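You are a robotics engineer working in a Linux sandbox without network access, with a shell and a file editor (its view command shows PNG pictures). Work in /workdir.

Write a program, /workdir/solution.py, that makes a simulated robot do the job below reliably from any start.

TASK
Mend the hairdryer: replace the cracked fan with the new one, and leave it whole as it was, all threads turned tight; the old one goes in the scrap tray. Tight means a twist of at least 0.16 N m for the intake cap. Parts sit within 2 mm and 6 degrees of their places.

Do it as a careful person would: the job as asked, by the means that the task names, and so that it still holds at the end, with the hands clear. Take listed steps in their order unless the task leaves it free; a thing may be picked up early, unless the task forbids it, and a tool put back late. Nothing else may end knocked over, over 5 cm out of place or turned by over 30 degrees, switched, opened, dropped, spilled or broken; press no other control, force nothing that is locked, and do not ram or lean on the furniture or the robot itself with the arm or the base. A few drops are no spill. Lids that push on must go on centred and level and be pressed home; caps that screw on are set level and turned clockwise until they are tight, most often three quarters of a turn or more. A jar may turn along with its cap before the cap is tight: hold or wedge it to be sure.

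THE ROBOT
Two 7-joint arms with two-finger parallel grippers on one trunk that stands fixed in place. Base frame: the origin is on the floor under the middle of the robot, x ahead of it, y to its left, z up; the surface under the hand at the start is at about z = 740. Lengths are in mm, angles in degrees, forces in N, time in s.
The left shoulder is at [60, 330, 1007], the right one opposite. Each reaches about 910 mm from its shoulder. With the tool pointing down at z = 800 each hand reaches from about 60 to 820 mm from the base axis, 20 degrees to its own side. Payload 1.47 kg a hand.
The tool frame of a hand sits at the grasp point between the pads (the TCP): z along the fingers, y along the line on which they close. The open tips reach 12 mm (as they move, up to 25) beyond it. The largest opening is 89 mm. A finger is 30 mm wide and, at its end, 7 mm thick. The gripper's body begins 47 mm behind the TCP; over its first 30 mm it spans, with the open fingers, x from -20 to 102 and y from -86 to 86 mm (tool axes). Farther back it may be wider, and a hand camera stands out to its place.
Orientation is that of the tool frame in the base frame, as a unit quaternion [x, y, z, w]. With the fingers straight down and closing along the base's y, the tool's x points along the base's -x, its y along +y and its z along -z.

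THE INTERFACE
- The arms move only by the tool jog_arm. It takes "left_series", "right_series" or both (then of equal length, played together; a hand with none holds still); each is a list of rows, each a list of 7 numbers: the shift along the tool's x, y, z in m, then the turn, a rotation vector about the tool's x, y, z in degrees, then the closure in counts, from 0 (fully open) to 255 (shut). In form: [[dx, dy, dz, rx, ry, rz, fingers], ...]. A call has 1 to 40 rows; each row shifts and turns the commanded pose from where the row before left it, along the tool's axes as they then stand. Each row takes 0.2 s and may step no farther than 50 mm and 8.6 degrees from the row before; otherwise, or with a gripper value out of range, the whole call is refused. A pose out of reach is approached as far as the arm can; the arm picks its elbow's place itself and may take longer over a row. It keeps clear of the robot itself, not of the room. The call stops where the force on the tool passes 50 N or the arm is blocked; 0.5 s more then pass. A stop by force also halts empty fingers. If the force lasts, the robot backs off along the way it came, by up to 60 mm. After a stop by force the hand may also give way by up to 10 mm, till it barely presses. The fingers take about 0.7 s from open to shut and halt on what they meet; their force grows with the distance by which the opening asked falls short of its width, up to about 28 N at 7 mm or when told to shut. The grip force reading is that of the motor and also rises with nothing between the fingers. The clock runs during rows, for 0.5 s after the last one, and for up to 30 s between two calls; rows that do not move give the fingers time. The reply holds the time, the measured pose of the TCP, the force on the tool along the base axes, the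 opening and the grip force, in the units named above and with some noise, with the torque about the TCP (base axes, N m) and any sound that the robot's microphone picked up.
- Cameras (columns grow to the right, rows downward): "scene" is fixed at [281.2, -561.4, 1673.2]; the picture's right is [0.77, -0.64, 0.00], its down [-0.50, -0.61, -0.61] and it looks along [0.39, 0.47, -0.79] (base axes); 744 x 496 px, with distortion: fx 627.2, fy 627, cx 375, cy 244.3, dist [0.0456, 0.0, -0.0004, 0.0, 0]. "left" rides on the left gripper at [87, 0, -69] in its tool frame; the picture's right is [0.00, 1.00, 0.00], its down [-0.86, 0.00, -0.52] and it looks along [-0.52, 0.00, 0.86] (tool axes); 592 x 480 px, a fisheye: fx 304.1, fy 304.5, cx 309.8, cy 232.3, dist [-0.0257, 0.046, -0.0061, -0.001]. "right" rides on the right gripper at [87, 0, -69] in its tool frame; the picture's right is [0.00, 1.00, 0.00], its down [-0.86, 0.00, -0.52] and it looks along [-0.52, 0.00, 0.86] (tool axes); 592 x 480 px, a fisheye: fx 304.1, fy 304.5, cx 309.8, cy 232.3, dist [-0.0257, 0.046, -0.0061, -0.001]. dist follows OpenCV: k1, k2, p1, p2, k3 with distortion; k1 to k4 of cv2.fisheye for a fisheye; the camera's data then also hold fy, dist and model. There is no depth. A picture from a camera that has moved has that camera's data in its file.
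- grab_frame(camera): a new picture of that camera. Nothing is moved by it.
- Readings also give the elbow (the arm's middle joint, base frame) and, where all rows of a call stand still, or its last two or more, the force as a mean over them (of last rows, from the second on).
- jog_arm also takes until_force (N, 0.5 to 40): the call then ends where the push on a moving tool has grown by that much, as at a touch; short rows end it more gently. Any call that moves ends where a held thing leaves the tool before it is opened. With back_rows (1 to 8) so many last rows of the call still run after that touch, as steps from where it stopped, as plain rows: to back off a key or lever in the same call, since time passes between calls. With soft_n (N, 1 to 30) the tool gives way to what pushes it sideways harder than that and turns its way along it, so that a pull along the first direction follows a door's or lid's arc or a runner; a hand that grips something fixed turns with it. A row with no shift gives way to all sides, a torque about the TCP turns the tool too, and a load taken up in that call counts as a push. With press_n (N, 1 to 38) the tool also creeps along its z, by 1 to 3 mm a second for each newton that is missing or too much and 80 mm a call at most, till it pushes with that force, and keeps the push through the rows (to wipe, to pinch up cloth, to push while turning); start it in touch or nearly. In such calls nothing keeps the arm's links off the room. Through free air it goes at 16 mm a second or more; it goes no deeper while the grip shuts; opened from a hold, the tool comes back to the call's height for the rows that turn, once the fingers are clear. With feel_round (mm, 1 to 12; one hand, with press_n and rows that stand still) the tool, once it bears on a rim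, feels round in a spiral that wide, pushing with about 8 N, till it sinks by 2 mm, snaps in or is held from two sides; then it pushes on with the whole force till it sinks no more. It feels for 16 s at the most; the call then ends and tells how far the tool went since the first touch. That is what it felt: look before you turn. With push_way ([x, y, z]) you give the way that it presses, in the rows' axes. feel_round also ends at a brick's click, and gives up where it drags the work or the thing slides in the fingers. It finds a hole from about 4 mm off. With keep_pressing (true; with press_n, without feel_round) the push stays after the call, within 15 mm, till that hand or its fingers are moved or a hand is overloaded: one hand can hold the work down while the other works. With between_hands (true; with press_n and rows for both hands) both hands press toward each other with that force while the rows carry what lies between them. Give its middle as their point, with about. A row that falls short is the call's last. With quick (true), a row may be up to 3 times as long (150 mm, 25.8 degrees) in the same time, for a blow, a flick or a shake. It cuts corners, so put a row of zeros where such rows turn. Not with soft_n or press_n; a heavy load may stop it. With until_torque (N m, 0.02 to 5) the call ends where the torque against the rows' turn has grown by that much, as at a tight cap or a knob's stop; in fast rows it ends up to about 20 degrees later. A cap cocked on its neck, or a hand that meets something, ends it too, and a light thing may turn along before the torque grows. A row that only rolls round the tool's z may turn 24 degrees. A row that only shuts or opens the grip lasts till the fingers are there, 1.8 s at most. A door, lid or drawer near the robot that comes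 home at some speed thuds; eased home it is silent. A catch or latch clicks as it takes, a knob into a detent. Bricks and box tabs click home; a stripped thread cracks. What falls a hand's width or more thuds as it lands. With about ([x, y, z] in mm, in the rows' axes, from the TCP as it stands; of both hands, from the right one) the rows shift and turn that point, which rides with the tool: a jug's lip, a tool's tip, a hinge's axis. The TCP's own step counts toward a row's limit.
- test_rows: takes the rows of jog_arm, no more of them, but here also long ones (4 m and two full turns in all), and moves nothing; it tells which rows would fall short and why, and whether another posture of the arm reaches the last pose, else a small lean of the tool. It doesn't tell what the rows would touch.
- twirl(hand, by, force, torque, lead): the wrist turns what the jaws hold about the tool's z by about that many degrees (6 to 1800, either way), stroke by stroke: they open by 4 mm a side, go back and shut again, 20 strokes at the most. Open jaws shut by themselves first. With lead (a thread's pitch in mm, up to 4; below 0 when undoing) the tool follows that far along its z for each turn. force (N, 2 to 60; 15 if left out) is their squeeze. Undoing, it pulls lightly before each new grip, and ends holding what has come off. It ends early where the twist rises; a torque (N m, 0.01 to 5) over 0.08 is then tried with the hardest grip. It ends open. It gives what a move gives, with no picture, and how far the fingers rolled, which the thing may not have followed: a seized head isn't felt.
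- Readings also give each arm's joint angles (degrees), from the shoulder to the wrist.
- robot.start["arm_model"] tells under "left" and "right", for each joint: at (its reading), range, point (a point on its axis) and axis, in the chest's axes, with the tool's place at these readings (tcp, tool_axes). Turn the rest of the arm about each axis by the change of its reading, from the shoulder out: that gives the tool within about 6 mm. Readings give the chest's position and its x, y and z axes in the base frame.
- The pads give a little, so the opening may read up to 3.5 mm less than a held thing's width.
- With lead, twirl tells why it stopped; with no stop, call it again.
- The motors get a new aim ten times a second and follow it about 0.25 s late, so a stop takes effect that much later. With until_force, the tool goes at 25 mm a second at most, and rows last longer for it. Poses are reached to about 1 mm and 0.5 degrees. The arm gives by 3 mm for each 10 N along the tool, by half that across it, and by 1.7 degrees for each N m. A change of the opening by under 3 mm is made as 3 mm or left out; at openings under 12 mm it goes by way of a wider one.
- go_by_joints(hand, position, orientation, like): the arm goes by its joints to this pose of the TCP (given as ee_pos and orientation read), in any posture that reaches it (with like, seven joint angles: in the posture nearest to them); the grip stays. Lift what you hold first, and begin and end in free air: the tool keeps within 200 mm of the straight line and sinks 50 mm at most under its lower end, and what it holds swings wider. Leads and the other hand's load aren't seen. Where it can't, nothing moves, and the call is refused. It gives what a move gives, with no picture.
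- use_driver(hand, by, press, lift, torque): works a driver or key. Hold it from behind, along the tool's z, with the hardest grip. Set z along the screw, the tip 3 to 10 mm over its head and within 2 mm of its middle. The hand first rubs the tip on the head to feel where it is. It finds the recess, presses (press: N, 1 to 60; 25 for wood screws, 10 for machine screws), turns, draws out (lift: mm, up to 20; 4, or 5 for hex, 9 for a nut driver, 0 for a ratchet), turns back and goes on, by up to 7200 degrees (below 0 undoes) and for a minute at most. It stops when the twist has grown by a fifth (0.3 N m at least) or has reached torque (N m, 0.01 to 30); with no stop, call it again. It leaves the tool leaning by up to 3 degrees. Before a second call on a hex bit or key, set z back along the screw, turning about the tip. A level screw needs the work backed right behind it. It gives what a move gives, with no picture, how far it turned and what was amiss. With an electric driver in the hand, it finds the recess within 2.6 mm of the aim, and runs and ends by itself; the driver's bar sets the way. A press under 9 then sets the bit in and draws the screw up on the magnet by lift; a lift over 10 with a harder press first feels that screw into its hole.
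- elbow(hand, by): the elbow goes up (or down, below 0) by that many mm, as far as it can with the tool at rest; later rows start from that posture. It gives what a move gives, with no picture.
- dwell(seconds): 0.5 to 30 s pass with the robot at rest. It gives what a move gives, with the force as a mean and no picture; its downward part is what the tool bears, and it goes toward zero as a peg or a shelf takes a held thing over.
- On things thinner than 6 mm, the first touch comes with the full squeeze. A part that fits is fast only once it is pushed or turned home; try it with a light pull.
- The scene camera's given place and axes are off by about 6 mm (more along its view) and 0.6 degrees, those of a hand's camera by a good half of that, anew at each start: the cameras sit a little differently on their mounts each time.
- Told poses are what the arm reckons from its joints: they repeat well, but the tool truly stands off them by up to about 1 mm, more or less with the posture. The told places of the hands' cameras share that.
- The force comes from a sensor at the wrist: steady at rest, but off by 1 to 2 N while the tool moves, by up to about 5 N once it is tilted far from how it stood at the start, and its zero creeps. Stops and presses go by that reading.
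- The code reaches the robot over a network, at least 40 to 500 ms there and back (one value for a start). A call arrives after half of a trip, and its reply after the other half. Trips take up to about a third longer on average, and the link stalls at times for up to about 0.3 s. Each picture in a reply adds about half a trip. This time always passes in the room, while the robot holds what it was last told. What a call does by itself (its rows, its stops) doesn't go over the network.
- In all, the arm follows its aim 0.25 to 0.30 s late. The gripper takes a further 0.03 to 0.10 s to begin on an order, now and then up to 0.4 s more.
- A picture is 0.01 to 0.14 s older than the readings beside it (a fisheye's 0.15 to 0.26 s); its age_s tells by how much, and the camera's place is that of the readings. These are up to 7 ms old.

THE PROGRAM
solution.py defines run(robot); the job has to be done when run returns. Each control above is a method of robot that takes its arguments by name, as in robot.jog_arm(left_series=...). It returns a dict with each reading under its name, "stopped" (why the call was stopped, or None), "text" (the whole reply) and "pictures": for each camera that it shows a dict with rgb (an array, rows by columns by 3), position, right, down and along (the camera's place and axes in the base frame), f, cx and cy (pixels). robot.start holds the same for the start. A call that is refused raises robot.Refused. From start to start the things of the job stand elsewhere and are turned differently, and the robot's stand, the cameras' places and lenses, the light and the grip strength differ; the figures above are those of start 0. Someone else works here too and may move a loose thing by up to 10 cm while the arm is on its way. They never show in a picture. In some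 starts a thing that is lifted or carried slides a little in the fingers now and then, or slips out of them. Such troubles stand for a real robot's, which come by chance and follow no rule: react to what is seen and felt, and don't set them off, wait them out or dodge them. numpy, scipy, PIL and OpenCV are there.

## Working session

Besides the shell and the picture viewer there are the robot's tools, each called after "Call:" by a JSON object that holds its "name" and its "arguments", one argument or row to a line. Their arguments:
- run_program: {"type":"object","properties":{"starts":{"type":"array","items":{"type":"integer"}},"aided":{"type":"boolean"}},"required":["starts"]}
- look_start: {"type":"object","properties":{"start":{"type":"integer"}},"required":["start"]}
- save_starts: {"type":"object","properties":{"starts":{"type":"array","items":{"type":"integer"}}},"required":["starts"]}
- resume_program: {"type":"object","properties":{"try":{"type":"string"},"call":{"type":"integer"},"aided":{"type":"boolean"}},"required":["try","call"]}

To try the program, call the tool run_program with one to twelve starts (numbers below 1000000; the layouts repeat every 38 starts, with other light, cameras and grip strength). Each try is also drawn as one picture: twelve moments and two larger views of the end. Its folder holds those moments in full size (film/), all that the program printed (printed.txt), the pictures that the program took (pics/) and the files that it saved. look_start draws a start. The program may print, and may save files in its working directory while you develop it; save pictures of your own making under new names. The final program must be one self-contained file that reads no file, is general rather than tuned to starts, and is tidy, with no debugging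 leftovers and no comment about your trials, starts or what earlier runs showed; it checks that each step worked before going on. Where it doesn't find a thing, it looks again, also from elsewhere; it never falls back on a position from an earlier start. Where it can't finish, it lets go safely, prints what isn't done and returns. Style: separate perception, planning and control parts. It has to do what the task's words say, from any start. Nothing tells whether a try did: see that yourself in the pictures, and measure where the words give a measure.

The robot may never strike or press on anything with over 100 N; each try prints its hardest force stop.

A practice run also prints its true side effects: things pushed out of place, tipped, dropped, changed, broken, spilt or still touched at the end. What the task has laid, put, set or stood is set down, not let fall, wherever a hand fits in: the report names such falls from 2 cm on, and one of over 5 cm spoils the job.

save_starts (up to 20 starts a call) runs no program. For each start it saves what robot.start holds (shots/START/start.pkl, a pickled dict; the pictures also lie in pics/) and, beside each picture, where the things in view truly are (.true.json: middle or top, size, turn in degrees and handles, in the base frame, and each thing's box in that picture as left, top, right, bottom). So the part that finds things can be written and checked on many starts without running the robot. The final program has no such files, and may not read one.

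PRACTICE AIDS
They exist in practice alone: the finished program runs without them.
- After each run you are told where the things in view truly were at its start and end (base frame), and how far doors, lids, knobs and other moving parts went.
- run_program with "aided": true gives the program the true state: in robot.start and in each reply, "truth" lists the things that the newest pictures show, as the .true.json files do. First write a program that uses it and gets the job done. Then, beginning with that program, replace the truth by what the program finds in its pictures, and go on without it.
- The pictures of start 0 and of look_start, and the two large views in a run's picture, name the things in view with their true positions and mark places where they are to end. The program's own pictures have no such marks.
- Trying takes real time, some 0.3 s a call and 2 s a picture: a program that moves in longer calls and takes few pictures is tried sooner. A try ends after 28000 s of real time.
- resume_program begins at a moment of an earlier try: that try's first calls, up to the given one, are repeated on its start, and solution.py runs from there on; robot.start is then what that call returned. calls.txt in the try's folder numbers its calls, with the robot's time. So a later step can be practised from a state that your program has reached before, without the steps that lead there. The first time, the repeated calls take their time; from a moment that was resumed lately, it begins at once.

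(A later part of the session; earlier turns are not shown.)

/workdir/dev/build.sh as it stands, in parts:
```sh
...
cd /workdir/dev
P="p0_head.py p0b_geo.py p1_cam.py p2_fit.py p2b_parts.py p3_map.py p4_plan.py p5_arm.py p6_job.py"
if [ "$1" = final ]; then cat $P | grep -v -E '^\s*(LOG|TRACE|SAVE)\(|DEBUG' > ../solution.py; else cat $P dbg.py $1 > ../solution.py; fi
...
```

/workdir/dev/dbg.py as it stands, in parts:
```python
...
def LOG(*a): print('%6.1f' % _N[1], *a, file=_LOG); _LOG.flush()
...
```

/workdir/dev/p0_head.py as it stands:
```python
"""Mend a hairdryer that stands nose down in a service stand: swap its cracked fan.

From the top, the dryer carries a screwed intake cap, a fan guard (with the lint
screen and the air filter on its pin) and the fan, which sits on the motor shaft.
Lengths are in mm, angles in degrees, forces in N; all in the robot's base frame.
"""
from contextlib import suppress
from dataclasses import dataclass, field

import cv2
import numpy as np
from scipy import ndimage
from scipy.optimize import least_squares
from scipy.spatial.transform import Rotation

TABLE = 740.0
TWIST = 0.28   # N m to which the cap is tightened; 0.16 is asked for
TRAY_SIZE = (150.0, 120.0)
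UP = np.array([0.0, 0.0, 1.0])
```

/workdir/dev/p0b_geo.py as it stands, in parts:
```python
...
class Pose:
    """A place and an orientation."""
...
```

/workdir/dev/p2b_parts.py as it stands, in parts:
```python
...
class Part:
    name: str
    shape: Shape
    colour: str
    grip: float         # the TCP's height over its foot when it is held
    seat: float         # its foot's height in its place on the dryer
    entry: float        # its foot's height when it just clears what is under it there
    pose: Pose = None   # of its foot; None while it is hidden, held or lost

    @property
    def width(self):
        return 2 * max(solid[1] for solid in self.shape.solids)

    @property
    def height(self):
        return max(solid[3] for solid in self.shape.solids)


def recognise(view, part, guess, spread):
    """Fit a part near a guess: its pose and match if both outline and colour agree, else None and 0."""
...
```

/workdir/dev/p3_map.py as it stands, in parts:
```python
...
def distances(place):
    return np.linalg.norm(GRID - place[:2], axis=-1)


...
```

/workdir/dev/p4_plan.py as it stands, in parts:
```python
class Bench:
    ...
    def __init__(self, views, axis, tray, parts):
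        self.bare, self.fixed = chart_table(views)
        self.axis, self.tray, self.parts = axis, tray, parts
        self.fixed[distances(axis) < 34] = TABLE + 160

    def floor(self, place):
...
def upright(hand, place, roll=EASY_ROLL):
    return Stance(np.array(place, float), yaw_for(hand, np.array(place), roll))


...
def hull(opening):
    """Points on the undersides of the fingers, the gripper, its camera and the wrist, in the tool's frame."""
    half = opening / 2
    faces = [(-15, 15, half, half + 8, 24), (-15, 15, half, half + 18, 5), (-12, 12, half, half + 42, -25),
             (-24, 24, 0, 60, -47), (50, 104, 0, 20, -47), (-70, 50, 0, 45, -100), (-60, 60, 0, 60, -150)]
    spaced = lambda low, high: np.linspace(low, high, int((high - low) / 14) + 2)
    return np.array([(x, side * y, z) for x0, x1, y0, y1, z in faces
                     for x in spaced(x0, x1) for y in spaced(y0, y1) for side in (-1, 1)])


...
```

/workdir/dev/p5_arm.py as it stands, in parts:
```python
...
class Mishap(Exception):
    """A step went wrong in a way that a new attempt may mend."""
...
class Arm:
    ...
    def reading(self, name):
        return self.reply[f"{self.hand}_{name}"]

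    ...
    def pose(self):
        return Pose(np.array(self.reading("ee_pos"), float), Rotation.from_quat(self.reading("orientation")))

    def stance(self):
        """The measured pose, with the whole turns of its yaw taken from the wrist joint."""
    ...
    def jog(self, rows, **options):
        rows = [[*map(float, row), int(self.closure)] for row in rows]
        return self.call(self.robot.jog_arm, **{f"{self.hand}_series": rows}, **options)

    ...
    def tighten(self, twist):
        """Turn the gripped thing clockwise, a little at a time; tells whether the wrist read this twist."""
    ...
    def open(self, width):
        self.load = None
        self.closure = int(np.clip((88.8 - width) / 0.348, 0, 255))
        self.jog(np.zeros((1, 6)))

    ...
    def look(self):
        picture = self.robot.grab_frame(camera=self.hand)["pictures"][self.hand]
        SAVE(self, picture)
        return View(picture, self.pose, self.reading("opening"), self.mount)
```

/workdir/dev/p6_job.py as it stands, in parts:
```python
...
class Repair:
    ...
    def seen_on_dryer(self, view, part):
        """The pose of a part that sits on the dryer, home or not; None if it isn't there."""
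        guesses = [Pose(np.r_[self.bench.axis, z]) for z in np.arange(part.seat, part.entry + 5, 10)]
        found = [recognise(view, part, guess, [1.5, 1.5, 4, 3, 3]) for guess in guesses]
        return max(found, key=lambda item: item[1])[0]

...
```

```bash
cd /workdir/dev && cat p5_arm.py p6_job.py dbg.py rep.py
```

```text
# ---------------------------------------------------------------------------
# Control: one arm
# ---------------------------------------------------------------------------

class Mishap(Exception):
    """A step went wrong in a way that a new attempt may mend."""


class Stuck(Exception):
    """The job cannot go on."""


class Arm:
    def __init__(self, robot, hand):
        self.robot, self.hand = robot, hand
        self.reply = robot.start
        self.closure = 0
        self.mount = None
        self.load, self.hold = None, None   # the part in the fingers, and its pose in the tool's frame
        self.aim = self.stance()

    def reading(self, name):
        return self.reply[f"{self.hand}_{name}"]

    @property
    def pose(self):
        return Pose(np.array(self.reading("ee_pos"), float), Rotation.from_quat(self.reading("orientation")))

    def stance(self):
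        """The measured pose, with the whole turns of its yaw taken from the wrist joint."""
        pose = self.pose
        x, y, z, w = (pose.turn * DOWN.inv()).as_quat()
        wound = yaw_for(self.hand, pose.place, self.reading("joint angles")[6] + 180)
        stance = Stance(pose.place, wound + (np.degrees(2 * np.arctan2(z, w)) - wound + 180) % 360 - 180)
        stance.lean = stance.pose.turn.inv() * pose.turn
        return stance

    def call(self, control, **arguments):
        """Run a control; returns why it stopped, or an empty text."""
        try:
            self.reply = control(**arguments)
        except self.robot.Refused as refusal:
            raise Mishap(f"a move was refused: {refusal}") from refusal
        stopped = self.reply["stopped"] or ""
        TRACE(self, control, arguments)
        if stopped:
            self.aim = self.stance()
        if self.load and ("left the tool" in stopped or self.reading("opening") < self.load.width - 9):
            lost, self.load = self.load, None
            raise Mishap(f"the {lost.name} slipped out of the fingers")
        return stopped

    def jog(self, rows, **options):
        rows = [[*map(float, row), int(self.closure)] for row in rows]
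        return self.call(self.robot.jog_arm, **{f"{self.hand}_series": rows}, **options)

    def follow(self, way, step, **options):
        """Move through these stances and come to rest; returns why the arm stopped short, if it did."""
        stances = [self.aim]
        for stance in way:
            stances += stances[-1].steps_to(stance, step)
        stances += [stances[-1]] * 2
        for first in range(0, len(stances) - 1, 40):
            batch = stances[first:first + 41]
            moves = [a.pose.inverse() * b.pose for a, b in zip(batch, batch[1:])]
            self.aim = batch[-1]
            stopped = self.jog([np.r_[m.place / 1000, m.turn.as_rotvec(degrees=True)] for m in moves], **options)
            if stopped:
                return stopped
        short = np.linalg.norm(self.pose.place - self.aim.place)
        self.aim = self.aim.toward(self.stance(), 0.5 if short < 3 else 1)
        if short > 10:
            raise Mishap(f"the {self.hand} hand fell {short:.0f} mm short")
        return ""

    def move(self, *way, step=25):
        stopped = self.follow(way, step)
        if stopped:
            raise Mishap(stopped)

    def feel(self, stance, force):
        """Move slowly till the tool meets this force; tells whether it did."""
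        return bool(self.follow([stance], 2.5, until_force=force))

    def press(self, **search):
        """Bear down lightly on the held part, feeling round for its way if asked to."""
        self.jog(np.zeros((4, 6)), press_n=6, **search)
        self.aim = self.stance()

    def tighten(self, twist):
        """Turn the gripped thing clockwise, a little at a time; tells whether the wrist read this twist."""
        slack = self.reading("moment")[2]
        for _ in range(25):
            self.jog([[0, 0, 0, 0, 0, 1.5], np.zeros(6), np.zeros(6)])
            self.aim = self.stance()
            LOG("twist", round(slack - self.reading("moment")[2], 2))
            if slack - self.reading("moment")[2] >= twist:
                return True
        return False

    def twirl(self, **arguments):
        stopped = self.call(self.robot.twirl, hand=self.hand, force=30, **arguments)
        self.aim = self.stance()
        return stopped

    def open(self, width):
        self.load = None
        self.closure = int(np.clip((88.8 - width) / 0.348, 0, 255))
        self.jog(np.zeros((1, 6)))

    def shut(self):
        self.closure = 255
        self.jog(np.zeros((1, 6)))

    def tuck_elbow(self):
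        """Raise the elbow if it has swung out sideways."""
        upper, whole = (point - shoulder(self.hand) for point in (np.array(self.reading("elbow")), self.pose.place))
        if abs(upper[0] * whole[1] - upper[1] * whole[0]) > 70 * np.hypot(*whole[:2]):
            self.call(self.robot.elbow, hand=self.hand, by=150)
            self.aim = self.stance()

    def sweep(self, way):
        """A long move, in stretches, with the elbow kept up."""
        for first in range(0, len(way), 9):
            self.tuck_elbow()
            self.move(*way[first:first + 9])

    def look(self):
        picture = self.robot.grab_frame(camera=self.hand)["pictures"][self.hand]
        SAVE(self, picture)
        return View(picture, self.pose, self.reading("opening"), self.mount)


# ---------------------------------------------------------------------------
# Control: the job
# ---------------------------------------------------------------------------

class Repair:
    def __init__(self, robot):
        self.robot = robot
        self.arms = {hand: Arm(robot, hand) for hand in SIDE}
        self.cap = Part("intake cap", CAP, "dark", 55, TABLE + 125, TABLE + 190)
        self.guard = Part("fan guard", GUARD, "blue", 26, TABLE + 134, TABLE + 161)
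        self.old_fan = Part("cracked fan", FAN, "dark", 26, TABLE + 139, TABLE + 159)
        self.new_fan = Part("new fan", FAN, "orange", 26, TABLE + 139, TABLE + 159)
        self.bench = None
        self.fitter = None   # the hand that works at the dryer
        self.busy = None     # the arm that is away from its rest

    def steps(self):
        return [("find the dryer, the tray and the new fan", self.survey),
                ("unscrew the intake cap", lambda: self.transfer(self.cap, [self.fitter], self.park)),
                ("lift off the guard with its filters", lambda: self.transfer(self.guard, [self.fitter], self.park)),
                ("put the cracked fan in the scrap tray", self.scrap_old_fan),
                ("fit the new fan", lambda: self.transfer(self.new_fan, [self.fitter], self.refit)),
                ("refit the guard with its filters", lambda: self.transfer(self.guard, [self.fitter], self.refit)),
                ("screw the intake cap on tight", lambda: self.transfer(self.cap, [self.fitter], self.refit))]

    # Getting about

    def use(self, hand):
        """Bring a hand into play, after the other has gone to its rest."""
        if self.busy and self.busy.hand != hand:
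            self.travel(self.busy, lookouts(self.busy.hand)[0])
        self.busy = self.arms[hand]
        return self.busy

    def travel(self, arm, goal):
        """Go to a stance over all that is in the way: high with an empty hand, low with a part."""
        points = hull(arm.reading("opening"))
        if arm.load:
            angle = np.radians(np.arange(0, 360, 45))
            foot = arm.load.width / 2 * np.c_[np.cos(angle), np.sin(angle), 0 * angle]
            points = np.vstack([points, arm.hold.apply(foot)])
        lowest = TABLE if arm.load else max(TABLE + 130, min(arm.aim.place[2], TABLE + 220))
        if np.linalg.norm((goal.place - arm.aim.place)[:2]) < 8 and abs(goal.yaw - arm.aim.yaw) < 10:
            arm.move(goal)
        else:
            arm.sweep(plan_route(self.bench.heights(30), points, arm.aim, goal, lowest))

    # Looking

    def survey(self):
        """Overlook the table with both hands, calibrate their cameras and chart what is there."""
        for arm in self.arms.values():
            arm.sweep(arm.aim.steps_to(lookouts(arm.hand)[0], 30))
        views = []
        for shift in ((0, 0, 0), (-30, 30, 30)):
            for arm in self.arms.values():
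                stances = [stance.shifted(shift) for stance in lookouts(arm.hand)]
                own = []
                for stance in stances:
                    arm.sweep(arm.aim.steps_to(stance, 30))
                    own.append(arm.look())
                arm.sweep(arm.aim.steps_to(stances[0], 30))
                mount = calibrate(own)
                if mount is not None:
                    arm.mount = mount
                    views += own
            axis, tray = find_dryer(views), find_tray(views)
            if axis is not None and tray is not None and all(arm.mount is not None for arm in self.arms.values()):
                break
        else:
            raise Stuck("the dryer, the tray or the table's grain can't be made out")
        self.bench = Bench(views, axis, tray, [self.cap, self.guard, self.old_fan, self.new_fan])
        self.fitter = min(SIDE, key=lambda hand: np.linalg.norm(axis - shoulder(hand)[:2]) - 8 * SIDE[hand])
        for part in (self.cap, self.guard, self.old_fan):
            part.pose = Pose(np.r_[axis, part.seat])
        found = max((self.bench.search(view, self.new_fan) for view in views), key=lambda item: item[1])[0]
        self.new_fan.pose = found or self.hunt(self.new_fan)
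        self.new_fan.pose.place[2] = TABLE
        self.bench.erase(self.new_fan)

    def hunt(self, part):
        """Look for a part from where the hand is, then from all lookouts of both hands."""
        first = self.busy.hand if self.busy else self.fitter
        vantages = [(first, self.arms[first].aim)]
        vantages += [(hand, stance) for hand in sorted(SIDE, key=lambda hand: hand != first) for stance in lookouts(hand)[::-1]]
        for hand, stance in vantages:
            arm = self.use(hand)
            self.travel(arm, stance)
            view = arm.look()
            pose = self.bench.search(view, part)[0] or self.seen_on_dryer(view, part)
            if pose:
                return pose
        raise Stuck(f"the {part.name} is nowhere to be seen")

    def seen_on_dryer(self, view, part):
        """The pose of a part that sits on the dryer, home or not; None if it isn't there."""
        guesses = [Pose(np.r_[self.bench.axis, z]) for z in np.arange(part.seat, part.entry + 5, 10)]
        found = [recognise(view, part, guess, [1.5, 1.5, 4, 3, 3]) for guess in guesses]
        return max(found, key=lambda item: item[1])[0]

    def check_hold(self, arm):
        """Measure how the held part lies in the fingers; returns the view."""
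        view = arm.look()
        pose = recognise(view, arm.load, arm.pose * arm.hold, [2.5, 0.7, 4, 1, 3])[0] \
            or recognise(view, arm.load, arm.pose * arm.hold * Pose(-6 * UP), [5, 1, 5, 2, 8])[0]
        if not pose:
            raise Mishap(f"the {arm.load.name} doesn't show in the fingers")
        change = (arm.pose * arm.hold).inverse() * pose
        if change.tilt < 2 and abs(change.place[2]) < 2.2:
            # One view tells depth and tilt less well than the grasp did, so these are kept.
            pose = fit(view, arm.load.shape, arm.pose * arm.hold * Pose(change.place * [1, 1, 0]), [1, 0.5, 0, 0, 0])[0]
        arm.hold = arm.pose.inverse() * pose
        LOG("hold", arm.load.name, arm.hold.place.round(1), round(Pose(0, arm.hold.turn * DOWN).tilt, 1))
        return view

    # Taking parts

    def take(self, part, hands):
        """Take a part with one of these hands if that can be done, else with the other."""
        if self.bench.on_dryer(part):
            above = np.r_[self.bench.axis, part.entry + part.grip + 30]
            hand = next((hand for hand in hands if reaches(hand, upright(hand, above))), self.fitter)
            self.take_off(self.use(hand), part)
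        else:
            plans = {hand: plan_grasp(self.bench, hand, part) for hand in SIDE}
            hand = max(SIDE, key=lambda hand: plans[hand][1] + 14 * (hand in hands))
            if plans[hand][0] is None:
                raise Stuck(f"the {part.name} is out of reach")
            LOG("grasp", part.name, hand, part.pose.place.round(1), "yaw", round(plans[hand][0].yaw), "merit", round(plans[hand][1], 1))
            self.pick_up(self.use(hand), part, plans[hand][0])

    def grip(self, arm, part):
        arm.shut()
        if abs(arm.reading("opening") - part.width) > 5:
            raise Mishap(f"the fingers didn't close on the {part.name}")
        self.note_hold(arm, part)

    def note_hold(self, arm, part):
        """Enter a part as held: the fingers have centred it between them."""
        foot = arm.pose.inverse().apply(part.pose.place) * [1, 0, 1]
        arm.load, arm.hold = part, Pose(foot, arm.aim.lean.inv() * DOWN)
        part.pose = None

    def pick_up(self, arm, part, grasp):
        """Come down on a loose part in stages, making sure at each that it is still there."""
        arm.open(part.width + 27)
        over = part.height - part.grip + 24
        self.travel(arm, grasp.shifted(UP * (over + 50)))
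        for lift in (over + 7, 0, None):
            pose = recognise(arm.look(), part, part.pose, [4, 4, 0, 0, 0])[0]
            if not pose or np.linalg.norm(pose.place - part.pose.place) > (8 if lift else 4):
                raise Mishap(f"the {part.name} has moved")
            grasp, part.pose = grasp.shifted(pose.place - part.pose.place), pose
            if lift:
                arm.move(grasp.shifted(UP * lift), step=15)
            elif lift == 0 and arm.feel(grasp, 6) and arm.pose.place[2] > grasp.place[2] + 5:
                raise Mishap(f"the fingers met something beside the {part.name}")
        self.grip(arm, part)
        arm.move(arm.aim.shifted(UP * 30), step=10)
        self.check_hold(arm)

    def take_off(self, arm, part):
        """Draw a part straight up off the dryer; the cap is unscrewed first."""
        arm.open(part.width + 27)
        self.travel(arm, upright(arm.hand, np.r_[self.bench.axis, part.pose.place[2] + part.height + 50]))
        pose = recognise(arm.look(), part, part.pose, [5, 5, 0, 0, 0])[0]
        if not pose:
            raise Mishap(f"the {part.name} doesn't show on the dryer")
        part.pose = pose
        self.bench.axis = pose.place[:2]
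        grasp = upright(arm.hand, pose.place + UP * part.grip)
        arm.move(grasp.shifted(UP * (part.height - part.grip + 30)), step=15)
        if arm.feel(grasp, 6) and arm.pose.place[2] > grasp.place[2] + 4:
            raise Mishap(f"the fingers met something beside the {part.name}")
        self.grip(arm, part)
        if part is self.cap:
            self.unscrew(arm)
        if arm.feel(arm.aim.at_height(part.entry + part.grip + 14), 15):
            arm.open(part.width + 27)
            raise Mishap(f"the {part.name} is caught")
        self.check_hold(arm)

    def unscrew(self, arm):
        arm.load = None
        if not any("come off" in arm.twirl(by=-900, lead=-3) for _ in range(3)):
            raise Mishap("the cap didn't come off its thread")
        self.cap.pose = Pose(arm.pose.place - UP * self.cap.grip)
        self.note_hold(arm, self.cap)

    # Putting parts

    def set_down(self, arm, foot, roll):
        """Stand the held part on a floor, by touch, and let go."""
        part = arm.load
        arm.move(placing(arm.hand, arm.hold, foot + UP * 12, roll), step=15)
        if not arm.feel(placing(arm.hand, arm.hold, foot - UP * 10, roll), 3):
            raise Mishap(f"the {part.name} met no floor")
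        pose = arm.pose * arm.hold
        LOG("set down", part.name, pose.place.round(1))
        if pose.place[2] > foot[2] + 6:
            raise Mishap(f"something is in the way under the {part.name}")
        arm.open(part.width + 22)
        part.pose = Pose(np.r_[pose.place[:2], foot[2]])
        arm.move(arm.aim.shifted(UP * (part.height - part.grip + 65)), step=15)
        part.pose = recognise(arm.look(), part, part.pose, [3, 3, 0, 0, 0])[0]
        if not part.pose:
            raise Mishap(f"the {part.name} doesn't stand where it was put")

    def stand_aside(self, arm, hands, near):
        foot = plan_spot(self.bench, hands, near)
        roll = plan_roll(self.bench, arm.hand, arm.load, arm.hold, foot)
        self.travel(arm, placing(arm.hand, arm.hold, foot + UP * 30, roll))
        self.check_hold(arm)
        self.set_down(arm, foot, roll)

    def park(self, arm):
        self.stand_aside(arm, [arm.hand], self.bench.axis + [-80, 170 * SIDE[arm.hand]])

    def scrap_old_fan(self):
        hands = [hand for hand in SIDE if reaches(hand, upright(hand, np.r_[self.bench.tray, TABLE + 120]))]
        if not hands:
            raise Stuck("the scrap tray is out of reach")
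        self.transfer(self.old_fan, hands, self.scrap)

    def scrap(self, arm):
        """Set the held part down in the tray, once the tray is seen to be under it."""
        for _ in range(3):
            foot = np.r_[self.bench.tray, TABLE + 4]
            roll = plan_roll(self.bench, arm.hand, arm.load, arm.hold, foot)
            self.travel(arm, placing(arm.hand, arm.hold, foot + UP * 55, roll))
            tray = find_tray([self.check_hold(arm)])
            if tray is None:
                arm.move(arm.aim.shifted(UP * 130))
                tray = find_tray([arm.look()])
            if tray is None:
                raise Stuck("the scrap tray is nowhere to be seen")
            self.bench.tray = tray
            if np.linalg.norm(tray - foot[:2]) < 20 and arm.aim.place[2] < TABLE + 150:
                return self.set_down(arm, foot, roll)
        raise Mishap("the scrap tray doesn't stay in place")

    def refit(self, arm):
        """Lower the held part into its place on the dryer, and check that it sits there."""
        part = arm.load
        stance = lambda z: placing(arm.hand, arm.hold, np.r_[self.bench.axis, z], EASY_ROLL)
        self.travel(arm, stance(part.entry + (28 if part is self.new_fan else 16)))
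        view = self.check_hold(arm)
        if part is self.new_fan:
            motor, match = fit(view, MOTOR, Pose(np.r_[self.bench.axis, part.seat - 0.5]), [1.5, 1.5, 0, 0, 0])
            LOG("motor", motor.place.round(1), self.bench.axis.round(1), round(match, 2))
            if match > 0.2:
                self.bench.axis = motor.place[:2]
        arm.move(stance(part.entry + 5), step=8)
        self.check_hold(arm)
        arm.move(stance(part.entry + 3))
        rest = part.seat + (6 if part is self.cap else 0)
        proud = lambda: (arm.pose * arm.hold).place[2] - rest
        arm.feel(stance(rest - 10), 4)
        LOG("touch", part.name, round(proud(), 1))
        for search in ({}, {"feel_round": 4}, {"feel_round": 5}):
            if proud() > 2.5:
                arm.press(**search)
                LOG("pressed", part.name, round(proud(), 1))
        if proud() > 2.5:
            self.check_hold(arm)
        if proud() > 2.5:
            raise Mishap(f"the {part.name} stopped {proud():.0f} mm short of its place")
        part.pose = Pose(np.r_[self.bench.axis, rest])
        if part is self.cap:
            self.screw_on(arm)
        arm.open(part.width + 27)
        arm.move(arm.aim.at_height(part.seat + part.height + 45), step=15)
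        arm.move(upright(arm.hand, arm.aim.place))
        pose = recognise(arm.look(), part, Pose(np.r_[self.bench.axis, part.seat]), [1.5, 1.5, 3, 2, 2])[0]
        LOG("seated", part.name, pose and ((pose.place - np.r_[self.bench.axis, part.seat]).round(1), round(pose.tilt, 1)))
        if not pose or abs(pose.place[2] - part.seat) > 2.5 or pose.tilt > 5:
            raise Mishap(f"the {part.name} doesn't sit home")
        part.pose = Pose(np.r_[self.bench.axis, part.seat])

    def screw_on(self, arm):
        """Run the cap down its thread, then turn it slowly till the wrist reads the twist wanted."""
        arm.load = None
        for _ in range(3):
            arm.twirl(by=900, lead=3, torque=0.25)
            arm.open(self.cap.width + 27)
            arm.move(upright(arm.hand, np.r_[self.bench.axis, self.cap.seat + self.cap.grip], 90))
            arm.shut()
            if arm.tighten(TWIST):
                return
        raise Mishap("the cap doesn't get tight")

    # Seeing a step through

    def transfer(self, part, hands, deliver):
        """Take a part and deliver it with one of these hands, by way of the table if another had to take it."""
        for _ in range(10):
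            try:
                if not part.pose and not any(arm.load for arm in self.arms.values()):
                    part.pose = self.hunt(part)
                if part.pose:
                    self.take(part, hands)
                arm = self.busy
                leaning = deliver == self.refit and Pose(UP, arm.hold.turn * DOWN).tilt > 8
                if arm.hand in hands and not leaning:
                    return deliver(arm)
                self.stand_aside(arm, {arm.hand, hands[0]}, arm.pose.place)
            except Mishap as mishap:
                print(f"Trying again: {mishap}.")
                self.draw_back(part)
        raise Stuck(f"the {part.name} couldn't be handled")

    def draw_back(self, part):
        """After a mishap: rise clear and let things come to rest. A part that isn't held counts as lost."""
        arm = self.busy
        with suppress(Mishap):
            if not arm.load:
                arm.open(part.width + 27)
            near_dryer = np.linalg.norm(arm.aim.place[:2] - self.bench.axis) < 40
            height = part.entry + part.grip + 25 if near_dryer else TABLE + (110 if arm.load else 200)
            arm.move(arm.aim.at_height(max(height, arm.aim.place[2])), step=15)
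            arm.call(self.robot.dwell, seconds=1.5)
        part.pose = None

    def withdraw(self):
        """Stand anything still held on the table, and take the hands away."""
        arm = self.busy
        if arm and arm.load:
            with suppress(Mishap):
                self.park(arm)
        if arm:
            with suppress(Mishap):
                self.travel(arm, lookouts(arm.hand)[0])


def run(robot):
    repair = Repair(robot)
    steps = repair.steps()
    try:
        while steps:
            steps[0][1]()
            LOG("DONE", steps[0][0])
            steps.pop(0)
        print("The new fan is in, the cap is tight and the cracked fan is in the scrap tray.")
    except (Stuck, Mishap) as trouble:
        print(f"Stopped: {trouble}. Not done: {'; '.join(name for name, _ in steps)}.")
    repair.withdraw()

import pickle as _pk
_LOG = open('log.txt', 'w'); _N = [0, 0.0]
def LOG(*a): print('%6.1f' % _N[1], *a, file=_LOG); _LOG.flush()
def TRACE(arm, control, arguments):
    r = arm.reply; _N[1] = r['t']
    name = 'jog' if any('series' in k for k in arguments) else 'other'
    if r['stopped'] or 'lead' in arguments or 'press_n' in arguments or 'until_torque' in arguments or r.get('heard'):
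        LOG('   ', arm.hand[0], name, {k: v for k, v in arguments.items() if 'series' not in k and k != 'hand'}, arm.pose.place, 'o', arm.reading('opening'), 'F', arm.reading('wrist_force'), 'Mz', arm.reading('moment')[2], str(r['stopped']).replace('the force on the tool changed by as much as was asked', 'touch').split('; the comm')[0][:110], r.get('heard', ''))
def SAVE(arm, picture):
    _N[0] += 1; LOG('    pic', _N[0], arm.hand[0], arm.pose.place.round())
    _pk.dump(dict(pic=picture, hand=arm.hand, p=arm.pose.place, q=arm.reading('orientation'), opening=arm.reading('opening'), mount=arm.mount, tag='', name=arm.load and arm.load.name), open('v%03d.pkl' % _N[0], 'wb'))
_print = print
def print(*a, **k):
    _print(*a, **k)
    if 'file' not in k: LOG('PRINT', *a)
import sys,glob,re
for d in sorted(glob.glob(f'/workdir/runs/{sys.argv[1]}_start*'),key=lambda d:int(d.split('start')[1])):
    L=open(d+'/log.txt').read().splitlines(); out=[]
    tw=[l.split()[-1] for l in L if ' twist ' in l and 'rose' not in l]
    for l in L:
        w=l.split()
        if w[1] in('touch','pressed'): out.append(f'{w[1][0]}{w[-2][0]}{w[-1]}')
        if w[1]=='grasp': out.append('['+w[3][:3]+' '+w[4][0]+' m'+w[-1]+']')
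        if w[1]=='seated': out.append('S'+re.sub(r'array|np.float64|[() ]','',l.split(None,4)[-1]))
    print(d.split('_')[-1][5:],' '.join(out),'tw',len(tw),tw[-1:] )
```

```bash
cd /workdir/dev && python - <<'E'
import re
def sub(f,a,b,n=1):
    s=open(f).read(); assert s.count(a)>=1,(f,a); s=s.replace(a,b) if n==0 else s.replace(a,b,n); open(f,'w').write(s)
sub('p5_arm.py','''        """Turn the gripped thing clockwise, a little at a time; tells whether the wrist read this twist."""
        slack = self.reading("moment")[2]
        for _ in range(25):
            self.jog([[0, 0, 0, 0, 0, 1.5], np.zeros(6), np.zeros(6)])
            self.aim = self.stance()
            LOG("twist", round(slack - self.reading("moment")[2], 2))
            if slack - self.reading("moment")[2] >= twist:
                return True
        return False
''','''        """Turn the gripped thing clockwise, a degree at a time, up to a twist; returns the most that was read."""
        slack, most = self.reading("moment")[2], 0.0
        for _ in range(30):
            self.jog([[0, 0, 0, 0, 0, 1], np.zeros(6), np.zeros(6)])
            most = max(most, self.reading("moment")[2] - slack)
            LOG("twist", round(self.reading("moment")[2] - slack, 2))
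            if most >= twist:
                break
        self.aim = self.stance()
        return most
''')
sub('p0_head.py','TWIST = 0.28   # N m to which the cap is tightened; 0.16 is asked for','TIGHT = 0.24   # N m that the wrist has to read on the cap: the 0.16 asked for, and a margin')
sub('p6_job.py','if arm.tighten(TWIST):','if arm.tighten(1.4 * TIGHT) >= TIGHT:')
sub('p2b_parts.py','''    pose: Pose = None   # of its foot; None while it is hidden, held or lost
''','''    pose: Pose = None   # of its foot; None while it is held or lost
    handled: bool = False
''')
sub('p6_job.py','''        part.pose = None

    def pick_up''','''        part.pose, part.handled = None, True

    def pick_up''')
sub('p6_job.py','''        pose = recognise(arm.look(), part, part.pose, [5, 5, 0, 0, 0])[0]
        if not pose:
            raise Mishap(f"the {part.name} doesn't show on the dryer")
        part.pose = pose
        self.bench.axis = pose.place[:2]
        grasp = upright(arm.hand, pose.place + UP * part.grip)
''','''        view = arm.look()
        if part.handled:
            part.pose = self.seen_on_dryer(view, part)
        else:
            part.pose = recognise(view, part, Pose(np.r_[self.bench.axis, part.seat]), [5, 5, 0, 0, 0])[0]
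            self.bench.axis = part.pose.place[:2] if part.pose else self.bench.axis
        if not part.pose:
            raise Mishap(f"the {part.name} doesn't show on the dryer")
        grasp = upright(arm.hand, np.r_[self.bench.axis, part.pose.place[2] + part.grip])
''')
sub('p6_job.py','[1.5, 1.5, 4, 3, 3]) for guess','[0.7, 0.7, 4, 2, 2]) for guess')
sub('p6_job.py','''        rest = part.seat + (6 if part is self.cap else 0)
''','''        rest, play = (part.seat + 6, 9) if part is self.cap else (part.seat, 2.5)
''')
sub('p6_job.py','proud() > 2.5','proud() > play',0)
sub('p6_job.py','abs(pose.place[2] - part.seat) > 2.5 or','not -2.5 < pose.place[2] - part.seat < 3 or')
sub('p3_map.py','''        self.fixed[distances(axis) < 34] = TABLE + 160
''','''        self.fixed[distances(axis) < 34] = TABLE + 140
        self.fixed[distances(axis) < 10] = TABLE + 160
''')
sub('p4_plan.py','''(50, 104, 0, 20, -47), (-70, 50, 0, 45, -100), (-60, 60, 0, 60, -150)]''','''(50, 104, 0, 20, -47), (-70, 0, 0, 25, -100), (-45, 45, 0, 50, -100),
             (-55, 55, 0, 25, -150), (-25, 25, 0, 55, -150)]''')
sub('rep.py',"'tw',len(tw),tw[-1:] )","'tw',len(tw),tw[-2:], '|'.join(l.split('Trying again: ')[1][:50] for l in L if 'Trying again' in l))")
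E
./build.sh; cd /workdir; ls runs | tail -3
```

```text
1073 ../solution.py
018_start47
018_start48
018_start49Traceback (most recent call last):
  File "<stdin>", line 57, in <module>
  File "<stdin>", line 3, in sub
AssertionError: ('p3_map.py', '        self.fixed[distances(axis) < 34] = TABLE + 160\n')
```

Call:
{"name": "run_program", "arguments": {
  "starts": [50,51,52,53,54,55,56,57,58,59,60,61]
}}

```text
start 50: the program ran to its end; ended at 518 s after 225 calls; force stops 0; side effects: none; picture: runs/019_start50/film.png
truly, at the start (base frame, mm): new fan middle [530.0, 155.0, 751.0], turned -168.0 degrees; intake cap middle [655.0, 50.0, 901.0], turned -90.0 degrees; scrap top [675.0, -260.0, 744.0], turned -90.0 degrees; sediment cartridge middle [405.0, 50.0, 782.0], turned -101.0 degrees
truly, at the end (base frame, mm): intake cap middle [655.0, 50.0, 901.0], turned 94.0 degrees; cracked fan middle [679.0, -260.0, 755.0], turned -141.0 degrees; scrap top [675.0, -260.0, 744.0], turned -90.0 degrees; scrap tray middle [675.0, -260.0, 754.0], turned -90.0 degrees
Trying again: the cracked fan has moved.
The new fan is in, the cap is tight and the cracked fan is in the scrap tray.

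start 51: the program ran to its end; ended at 515 s after 215 calls; force stops 0; side effects: none; picture: runs/019_start51/film.png
truly, at the start (base frame, mm): new fan middle [611.0, 256.0, 751.0], turned 7.0 degrees; intake cap middle [655.0, 100.0, 901.0], turned -90.0 degrees; scrap top [675.0, -210.0, 744.0], turned -90.0 degrees; sediment cartridge middle [405.0, 100.0, 782.0], turned -101.0 degrees
truly, at the end (base frame, mm): intake cap middle [655.0, 100.0, 901.0], turned 88.0 degrees; cracked fan middle [680.0, -209.0, 755.0], turned 122.0 degrees; scrap top [675.0, -210.0, 744.0], turned -90.0 degrees; scrap tray middle [675.0, -210.0, 754.0], turned -90.0 degrees; sediment cartridge middle [405.0, 100.0, 782.0], turned -101.0 degrees
The new fan is in, the cap is tight and the cracked fan is in the scrap tray.

start 52: the program ran to its end; ended at 468 s after 188 calls; force stops 0; side effects: none; picture: runs/019_start52/film.png
truly, at the start (base frame, mm): new fan middle [552.0, 385.0, 751.0], turned -13.0 degrees; intake cap middle [605.0, 150.0, 901.0], turned -90.0 degrees; scrap top [625.0, -160.0, 744.0], turned -90.0 degrees; sediment cartridge middle [355.0, 150.0, 782.0], turned -101.0 degrees
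truly, at the end (base frame, mm): intake cap middle [605.0, 150.0, 901.0], turned 89.0 degrees; cracked fan middle [630.0, -160.0, 755.0], turned -151.0 degrees; scrap top [625.0, -160.0, 744.0], turned -90.0 degrees; sediment cartridge middle [355.0, 150.0, 782.0], turned -101.0 degrees; scrap tray middle [625.0, -160.0, 754.0], turned -90.0 degrees
The new fan is in, the cap is tight and the cracked fan is in the scrap tray.

start 53: the program ran to its end; ended at 497 s after 215 calls; force stops 0; side effects: none; picture: runs/019_start53/film.png
truly, at the start (base frame, mm): new fan middle [584.0, 191.0, 751.0], turned -55.0 degrees; intake cap middle [655.0, 100.0, 901.0], turned -90.0 degrees; scrap top [675.0, -210.0, 744.0], turned -90.0 degrees; sediment cartridge middle [405.0, 100.0, 782.0], turned -101.0 degrees
truly, at the end (base frame, mm): intake cap middle [655.0, 100.0, 901.0], turned 89.0 degrees; cracked fan middle [679.0, -207.0, 755.0], turned 121.0 degrees; scrap top [675.0, -210.0, 744.0], turned -90.0 degrees; scrap tray middle [675.0, -210.0, 754.0], turned -90.0 degrees; sediment cartridge middle [405.0, 100.0, 782.0], turned -101.0 degrees
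The new fan is in, the cap is tight and the cracked fan is in the scrap tray.

start 54: the program ran to its end; ended at 583 s after 222 calls; force stops 0; side effects: none; picture: runs/019_start54/film.png
truly, at the start (base frame, mm): new fan middle [514.0, 86.0, 751.0], turned 173.0 degrees; intake cap middle [655.0, 50.0, 901.0], turned -90.0 degrees; scrap top [675.0, -260.0, 744.0], turned -90.0 degrees; sediment cartridge middle [405.0, 50.0, 782.0], turned -101.0 degrees
truly, at the end (base frame, mm): intake cap middle [655.0, 50.0, 901.0], turned -172.0 degrees; cracked fan middle [677.0, -261.0, 755.0], turned -132.0 degrees; scrap top [675.0, -260.0, 744.0], turned -90.0 degrees; scrap tray middle [675.0, -260.0, 754.0], turned -90.0 degrees
Trying again: the intake cap slipped out of the fingers.
Trying again: the intake cap has moved.
The new fan is in, the cap is tight and the cracked fan is in the scrap tray.

start 55: the program ran to its end; ended at 448 s after 171 calls; force stops 0; side effects: none; picture: runs/019_start55/film.png
truly, at the start (base frame, mm): new fan middle [663.0, 261.0, 751.0], turned 1.0 degrees; intake cap middle [605.0, 50.0, 901.0], turned -90.0 degrees; scrap top [625.0, -260.0, 744.0], turned -90.0 degrees; sediment cartridge middle [355.0, 50.0, 782.0], turned -101.0 degrees
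truly, at the end (base frame, mm): intake cap middle [605.0, 50.0, 901.0], turned 89.0 degrees; cracked fan middle [631.0, -261.0, 755.0], turned -117.0 degrees; scrap top [625.0, -260.0, 744.0], turned -90.0 degrees; scrap tray middle [625.0, -260.0, 754.0], turned -90.0 degrees
The new fan is in, the cap is tight and the cracked fan is in the scrap tray.

start 56: the program ran to its end; ended at 421 s after 172 calls; force stops 0; side effects: none; picture: runs/019_start56/film.png
truly, at the start (base frame, mm): new fan middle [613.0, 252.0, 751.0], turned 112.0 degrees; intake cap middle [605.0, 50.0, 901.0], turned -90.0 degrees; scrap top [625.0, -260.0, 744.0], turned -90.0 degrees; sediment cartridge middle [355.0, 50.0, 782.0], turned -101.0 degrees
truly, at the end (base frame, mm): intake cap middle [605.0, 50.0, 901.0], turned 88.0 degrees; cracked fan middle [629.0, -260.0, 755.0], turned -117.0 degrees; scrap top [625.0, -260.0, 744.0], turned -90.0 degrees; scrap tray middle [625.0, -260.0, 754.0], turned -90.0 degrees
The new fan is in, the cap is tight and the cracked fan is in the scrap tray.

start 57: the program ran to its end; ended at 506 s after 223 calls; force stops 0; side effects: none; picture: runs/019_start57/film.png
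truly, at the start (base frame, mm): new fan middle [548.0, 215.0, 751.0], turned 134.0 degrees; intake cap middle [605.0, 100.0, 901.0], turned -90.0 degrees; scrap top [625.0, -210.0, 744.0], turned -90.0 degrees; sediment cartridge middle [355.0, 100.0, 782.0], turned -101.0 degrees; scrap tray middle [625.0, -210.0, 754.0], turned -90.0 degrees
truly, at the end (base frame, mm): intake cap middle [605.0, 100.0, 901.0], turned 89.0 degrees; cracked fan middle [625.0, -210.0, 755.0], turned 102.0 degrees; scrap top [625.0, -210.0, 744.0], turned -90.0 degrees; scrap tray middle [625.0, -210.0, 754.0], turned -90.0 degrees; sediment cartridge middle [355.0, 100.0, 782.0], turned -101.0 degrees
The new fan is in, the cap is tight and the cracked fan is in the scrap tray.

start 58: the program ran to its end; ended at 519 s after 228 calls; force stops 0; side effects: none; picture: runs/019_start58/film.png
truly, at the start (base frame, mm): new fan middle [585.0, 227.0, 751.0], turned 129.0 degrees; intake cap middle [655.0, 100.0, 901.0], turned -90.0 degrees; scrap top [675.0, -210.0, 744.0], turned -90.0 degrees; sediment cartridge middle [405.0, 100.0, 782.0], turned -101.0 degrees
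truly, at the end (base frame, mm): intake cap middle [655.0, 100.0, 901.0], turned 88.0 degrees; cracked fan middle [680.0, -209.0, 755.0], turned 71.0 degrees; scrap top [675.0, -210.0, 744.0], turned -90.0 degrees; scrap tray middle [675.0, -210.0, 754.0], turned -90.0 degrees; sediment cartridge middle [405.0, 100.0, 782.0], turned -101.0 degrees
Trying again: the cracked fan has moved.
The new fan is in, the cap is tight and the cracked fan is in the scrap tray.

start 59: the program ran to its end; ended at 542 s after 219 calls; force stops 0; side effects: none; picture: runs/019_start59/film.png
truly, at the start (base frame, mm): new fan middle [498.0, 76.0, 751.0], turned 73.0 degrees; intake cap middle [605.0, 100.0, 901.0], turned -90.0 degrees; scrap top [625.0, -210.0, 744.0], turned -90.0 degrees; sediment cartridge middle [355.0, 100.0, 782.0], turned -101.0 degrees
truly, at the end (base frame, mm): intake cap middle [605.0, 100.0, 901.0], turned 89.0 degrees; cracked fan middle [630.0, -209.0, 755.0], turned 124.0 degrees; scrap top [625.0, -210.0, 744.0], turned -90.0 degrees; scrap tray middle [625.0, -210.0, 754.0], turned -90.0 degrees; sediment cartridge middle [355.0, 100.0, 782.0], turned -101.0 degrees
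The new fan is in, the cap is tight and the cracked fan is in the scrap tray.

start 60: the program ran to its end; ended at 509 s after 183 calls; force stops 0; side effects: none; picture: runs/019_start60/film.png
truly, at the start (base frame, mm): new fan middle [525.0, 246.0, 751.0], turned -178.0 degrees; intake cap middle [605.0, 50.0, 901.0], turned -90.0 degrees; scrap top [625.0, -260.0, 744.0], turned -90.0 degrees; sediment cartridge middle [355.0, 50.0, 782.0], turned -101.0 degrees
truly, at the end (base frame, mm): intake cap middle [605.0, 50.0, 901.0], turned 94.0 degrees; cracked fan middle [628.0, -260.0, 755.0], turned -118.0 degrees; scrap top [625.0, -260.0, 744.0], turned -90.0 degrees; scrap tray middle [625.0, -260.0, 754.0], turned -90.0 degrees
Trying again: the new fan slipped out of the fingers.
The new fan is in, the cap is tight and the cracked fan is in the scrap tray.

start 61: the program ran to its end; ended at 500 s after 217 calls; force stops 0; side effects: none; picture: runs/019_start61/film.png
truly, at the start (base frame, mm): new fan middle [499.0, 259.0, 751.0], turned -53.0 degrees; intake cap middle [655.0, 100.0, 901.0], turned -90.0 degrees; scrap top [675.0, -210.0, 744.0], turned -90.0 degrees; sediment cartridge middle [405.0, 100.0, 782.0], turned -101.0 degrees
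truly, at the end (base frame, mm): intake cap middle [655.0, 100.0, 901.0], turned 89.0 degrees; cracked fan middle [680.0, -210.0, 755.0], turned -148.0 degrees; scrap top [675.0, -210.0, 744.0], turned -90.0 degrees; scrap tray middle [675.0, -210.0, 754.0], turned -90.0 degrees; sediment cartridge middle [405.0, 100.0, 782.0], turned -101.0 degrees
The new fan is in, the cap is tight and the cracked fan is in the scrap tray.
```

```bash
cd /workdir/dev && grep -n "distances(axis)" p3_map.py p4_plan.py; tail -c 300 p3_map.py; python - <<'E'
def sub(f,a,b,n=1):
    s=open(f).read(); assert s.count(a)>=1,(f,a); s=s.replace(a,b) if n==0 else s.replace(a,b,n); open(f,'w').write(s)
sub('rep.py',"'tw',len(tw),tw[-1:] )","'tw',len(tw),tw[-2:], '|'.join(l.split('Trying again: ')[1][:50] for l in L if 'Trying again' in l))")
E
python rep.py 019; ls ../runs/019_start54; cat ../runs/019_start54/*.txt | grep -v "pic " | grep -i -E "cap|twist" | cut -c1-200 | head -70
```

```text
p4_plan.py:9:        self.fixed[distances(axis) < 34] = TABLE + 160
are, disc(90), border_value=1) & (GRID[..., 0] > 600)
    broad = ndimage.binary_dilation(broad, disc(10), iterations=11, mask=~bare)
    lean = cv2.dilate(np.cumsum(broad, axis=0).astype(np.float32), np.ones((1, 11))) * CELL * 2.2
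    return bare, np.maximum(heights, TABLE + np.minimum(lean, 275))
50 [fan r m30.0] [fan r m30.0] [fan l m30.0] tf-1.2 S[-1.,-1.1,0.5],1.0 [gua l m30.0] tg-0.4 S[-0.3,-1.2,0.5],0.4 [cap l m30.0] tc0.2 S[-0.2,-1.,-1.8],1.1 tw 9 ['0.29', '0.42'] the cracked fan has moved.
51 [fan r m30.0] [fan l m30.0] tf0.2 S[-0.,-0.5,1.1],0.4 [gua l m30.0] tg0.3 S[-0.2,-0.6,1.],0.4 [cap l m30.0] tc0.4 S[-0.,-1.,1.7],0.3 tw 7 ['0.3', '0.52'] 
52 [fan r m30.0] [fan l m30.0] tf0.1 S[-1.5,-1.,2.2],1.0 [gua l m30.0] tg0.0 S[-1.,-1.2,2.2],0.7 [cap l m30.0] tc0.2 S[-0.9,-0.5,2.2],0.2 tw 10 ['0.25', '0.37'] 
53 [fan r m30.0] [fan l m-3.1] tf-0.0 S[-0.4,-0.6,0.8],0.2 [gua l m30.0] tg-0.3 S[-0.7,-0.6,1.1],0.7 [cap l m30.0] tc0.3 S[-0.3,-0.6,1.1],0.2 tw 6 ['0.29', '0.5'] 
54 [cap l m12.3] [fan r m30.0] [fan l m27.3] tf-0.1 S[-0.9,-0.8,0.9],1.4 [gua l m30.0] tg0.2 S[-0.8,-0.6,0.8],0.6 [cap l m30.0] [cap l m30.0] tc0.2 S[-0.4,-0.3,1.3],0.4 tw 9 ['0.3', '0.8'] the intake cap slipped out of the fingers.|the intake cap has moved.
55 [fan l m30.0] tf-0.1 S[-0.5,-0.1,0.4],0.1 [gua l m30.0] tg-0.2 S[-0.4,-0.,0.2],0.1 [cap l m30.0] tc-0.0 S[-1.,-0.5,1.],0.5 tw 10 ['0.28', '0.59'] 
56 [fan l m30.0] tf19.3 pf7.0 pf0.1 S[-1.4,-0.5,0.9],0.9 [gua l m30.0] tg-0.1 S[-0.8,-0.5,0.7],0.2 [cap l m30.0] tc-0.1 S[-0.7,-0.9,1.2],0.4 tw 8 ['0.28', '0.37'] 
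57 [fan r m30.0] [fan l m17.3] tf-0.2 S[-1.5,-0.6,1.3],0.8 [gua l m30.0] tg0.0 S[-0.1,-1.5,0.9],0.8 [cap l m30.0] tc-0.0 S[-0.8,-0.7,1.3],0.4 tw 12 ['0.3', '0.42'] 
58 [fan r m30.0] [fan r m16.5] [fan l m28.2] tf0.1 S[-0.3,-0.6,1.4],0.2 [gua l m29.1] tg-0.1 S[-1.4,-0.9,1.],0.3 [cap l m30.0] tc0.5 S[-0.4,-0.5,1.6],0.3 tw 10 ['0.33', '0.44'] the cracked fan has moved.
59 [fan r m30.0] [fan l m-2.2] tf19.3 pf11.1 pf-0.4 S[-1.3,-0.7,2.],0.5 [gua l m30.0] tg-0.3 S[-0.3,-0.6,1.2],0.6 [cap l m30.0] tc0.2 S[-0.3,-0.1,1.2],0.0 tw 11 ['0.3', '0.37'] 
60 [fan l m30.0] [fan l m30.0] tf0.0 S[-1.,-0.7,1.1],1.1 [gua l m30.0] tg0.2 S[-1.2,-1.1,1.7],0.7 [cap l m30.0] tc0.3 S[-0.,-0.6,-0.8],1.0 tw 9 ['0.29', '0.76'] the new fan slipped out of the fingers.
61 [fan r m30.0] [fan l m30.0] tf0.2 S[-1.,-0.8,1.2],1.3 [gua l m30.0] tg-0.1 S[0.1,-0.6,0.7],0.5 [cap l m30.0] tc0.3 S[-0.3,-1.1,0.3],0.6 tw 9 ['0.32', '0.34'] 
calls.txt
film
film.png
log.txt
pics
printed.txt
solution.py
v001.pkl
v002.pkl
v003.pkl
v004.pkl
v005.pkl
v006.pkl
v007.pkl
v008.pkl
v009.pkl
v010.pkl
v011.pkl
v012.pkl
v013.pkl
v014.pkl
v015.pkl
v016.pkl
v017.pkl
v018.pkl
v019.pkl
v020.pkl
v021.pkl
v022.pkl
v023.pkl
v024.pkl
v025.pkl
v026.pkl
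v027.pkl
v028.pkl
v029.pkl
v030.pkl
v031.pkl
v032.pkl
v033.pkl
v034.pkl
v035.pkl
v036.pkl
v037.pkl
v038.pkl
v039.pkl
v040.pkl
v041.pkl
v042.pkl
v043.pkl
v044.pkl
v045.pkl
v046.pkl
v047.pkl
v048.pkl
v049.pkl
v050.pkl
v051.pkl
v052.pkl
v053.pkl
v054.pkl
v055.pkl
v056.pkl
 146.4 hold intake cap [-2.2  0.7 55. ] 0.3
 157.2 PRINT Trying again: the intake cap slipped out of the fingers.
 164.7 grasp intake cap left [592.6 152.8 740. ] yaw 72 merit 12.3
 185.9 hold intake cap [-0.9  0.9 54.7] 0.1
 190.3 hold intake cap [-1.1  0.7 54.7] 0.1
 195.4 set down intake cap [564.7 229.6 740.2]
 199.4 DONE unscrew the intake cap
 416.7 grasp intake cap left [564.4 229.  740. ] yaw 34 merit 30.0
 424.6 PRINT Trying again: the intake cap has moved.
 449.0 grasp intake cap left [473.4 194.3 740. ] yaw 27 merit 30.0
 471.2 hold intake cap [-0.7  0.7 55.1] 0.1
 478.6 hold intake cap [-0.7  0.6 55.1] 0.1
 481.4 hold intake cap [-0.7  0.6 55.1] 0.1
 490.2 touch intake cap 0.2
 547.7     l other {'force': 30, 'by': 900, 'lead': 3, 'torque': 0.25} [654.6  49.9 922.4] o 69.5 F [0.1, -0.3, 0.2] Mz 0.01 the twist at the wrist rose to the torque asked for 
 554.5 twist 0.29
 556.1 twist 0.27
 557.7 twist 0.3
 559.2 twist 0.29
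 560.8 twist 0.29
 562.4 twist 0.29
 564.0 twist 0.28
 565.5 twist 0.3
 567.1 twist 0.8
 573.5 seated intake cap (array([-0.4, -0.3,  1.3]), np.float64(0.4))
 573.5 DONE screw the intake cap on tight
 573.5 PRINT The new fan is in, the cap is tight and the cracked fan is in the scrap tray.
Trying again: the intake cap slipped out of the fingers.
Trying again: the intake cap has moved.
The new fan is in, the cap is tight and the cracked fan is in the scrap tray.
```

```bash
cd /workdir/dev && python - <<'E'
def sub(f,a,b,n=1):
    s=open(f).read(); assert s.count(a)>=1,(f,a); s=s.replace(a,b) if n==0 else s.replace(a,b,n); open(f,'w').write(s)
sub('p4_plan.py','''        self.fixed[distances(axis) < 34] = TABLE + 160
''','''        self.fixed[distances(axis) < 34] = TABLE + 140
        self.fixed[distances(axis) < 10] = TABLE + 160
''')
sub('p4_plan.py','''(50, 104, 0, 20, -47), (-70, 50, 0, 45, -100), (-60, 60, 0, 60, -150)]''','''(50, 104, 0, 20, -47), (-70, 0, 0, 25, -100), (-45, 45, 0, 50, -100),
             (-55, 55, 0, 25, -150), (-25, 25, 0, 55, -150)]''')
E
grep -B6 -A6 "slipped" ../runs/019_start54/log.txt | cut -c1-220;  grep -B6 -A5 "slipped" ../runs/019_start60/log.txt | cut -c1-220; grep -n -B1 -A1 "15[0-7]\.[0-9] s" ../runs/019_start54/calls.txt | cut -c1-250 | head -12
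```

```text
  63.7 DONE find the dryer, the tray and the new fan
  77.6     pic 9 l [650.  50. 988.]
 139.7     l other {'force': 30, 'by': -900, 'lead': -3} [653.5  50.  932.4] o 56.8 F [0.0, -0.1, -0.1] Mz 0.01 it has come off its thread and is still held 
 146.4     pic 10 l [ 654.   50. 1000.]
 146.4 hold intake cap [-2.2  0.7 55. ] 0.3
 157.2     l jog {} [592.9 170.9 902.4] o 0.0 F [-0.4, -0.2, -0.1] Mz 0.01 stopped in row 11 (left hand): the held thing left the tool thud
 157.2 PRINT Trying again: the intake cap slipped out of the fingers.
 164.7     pic 11 l [593. 171. 940.]
 164.7 grasp intake cap left [592.6 152.8 740. ] yaw 72 merit 12.3
 171.9     pic 12 l [592. 153. 886.]
 174.7     pic 13 l [593. 153. 843.]
 181.0     pic 14 l [593. 153. 794.]
 185.9     pic 15 l [594. 153. 825.]
 271.5     pic 21 l [526. 242. 836.]
 274.3     pic 22 l [525. 247. 793.]
 278.6     pic 23 l [526. 247. 766.]
 282.9     pic 24 l [526. 247. 796.]
 282.9 hold new fan [-0.3  0.3 26.5] 0.1
 286.2     l jog {} [551.6 184.4 887.2] o 0.0 F [-0.1, 0.0, -0.7] Mz -0.02 stopped in row 7 (left hand): the held thing left the tool 
 286.2 PRINT Trying again: the new fan slipped out of the fingers.
 293.9     pic 25 l [551. 184. 940.]
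 293.9 grasp new fan left [546.7 199.8 740. ] yaw 30 merit 30.0
 298.8     pic 26 l [547. 200. 835.]
 301.6     pic 27 l [547. 200. 793.]
 305.9     pic 28 l [547. 200. 767.]
40-40 146.8 s grab_frame
41:41 150.8 s jog_arm
42:42 154.0 s jog_arm
43:43 157.2 s jog_arm
44-44 159.0 s jog_arm
```

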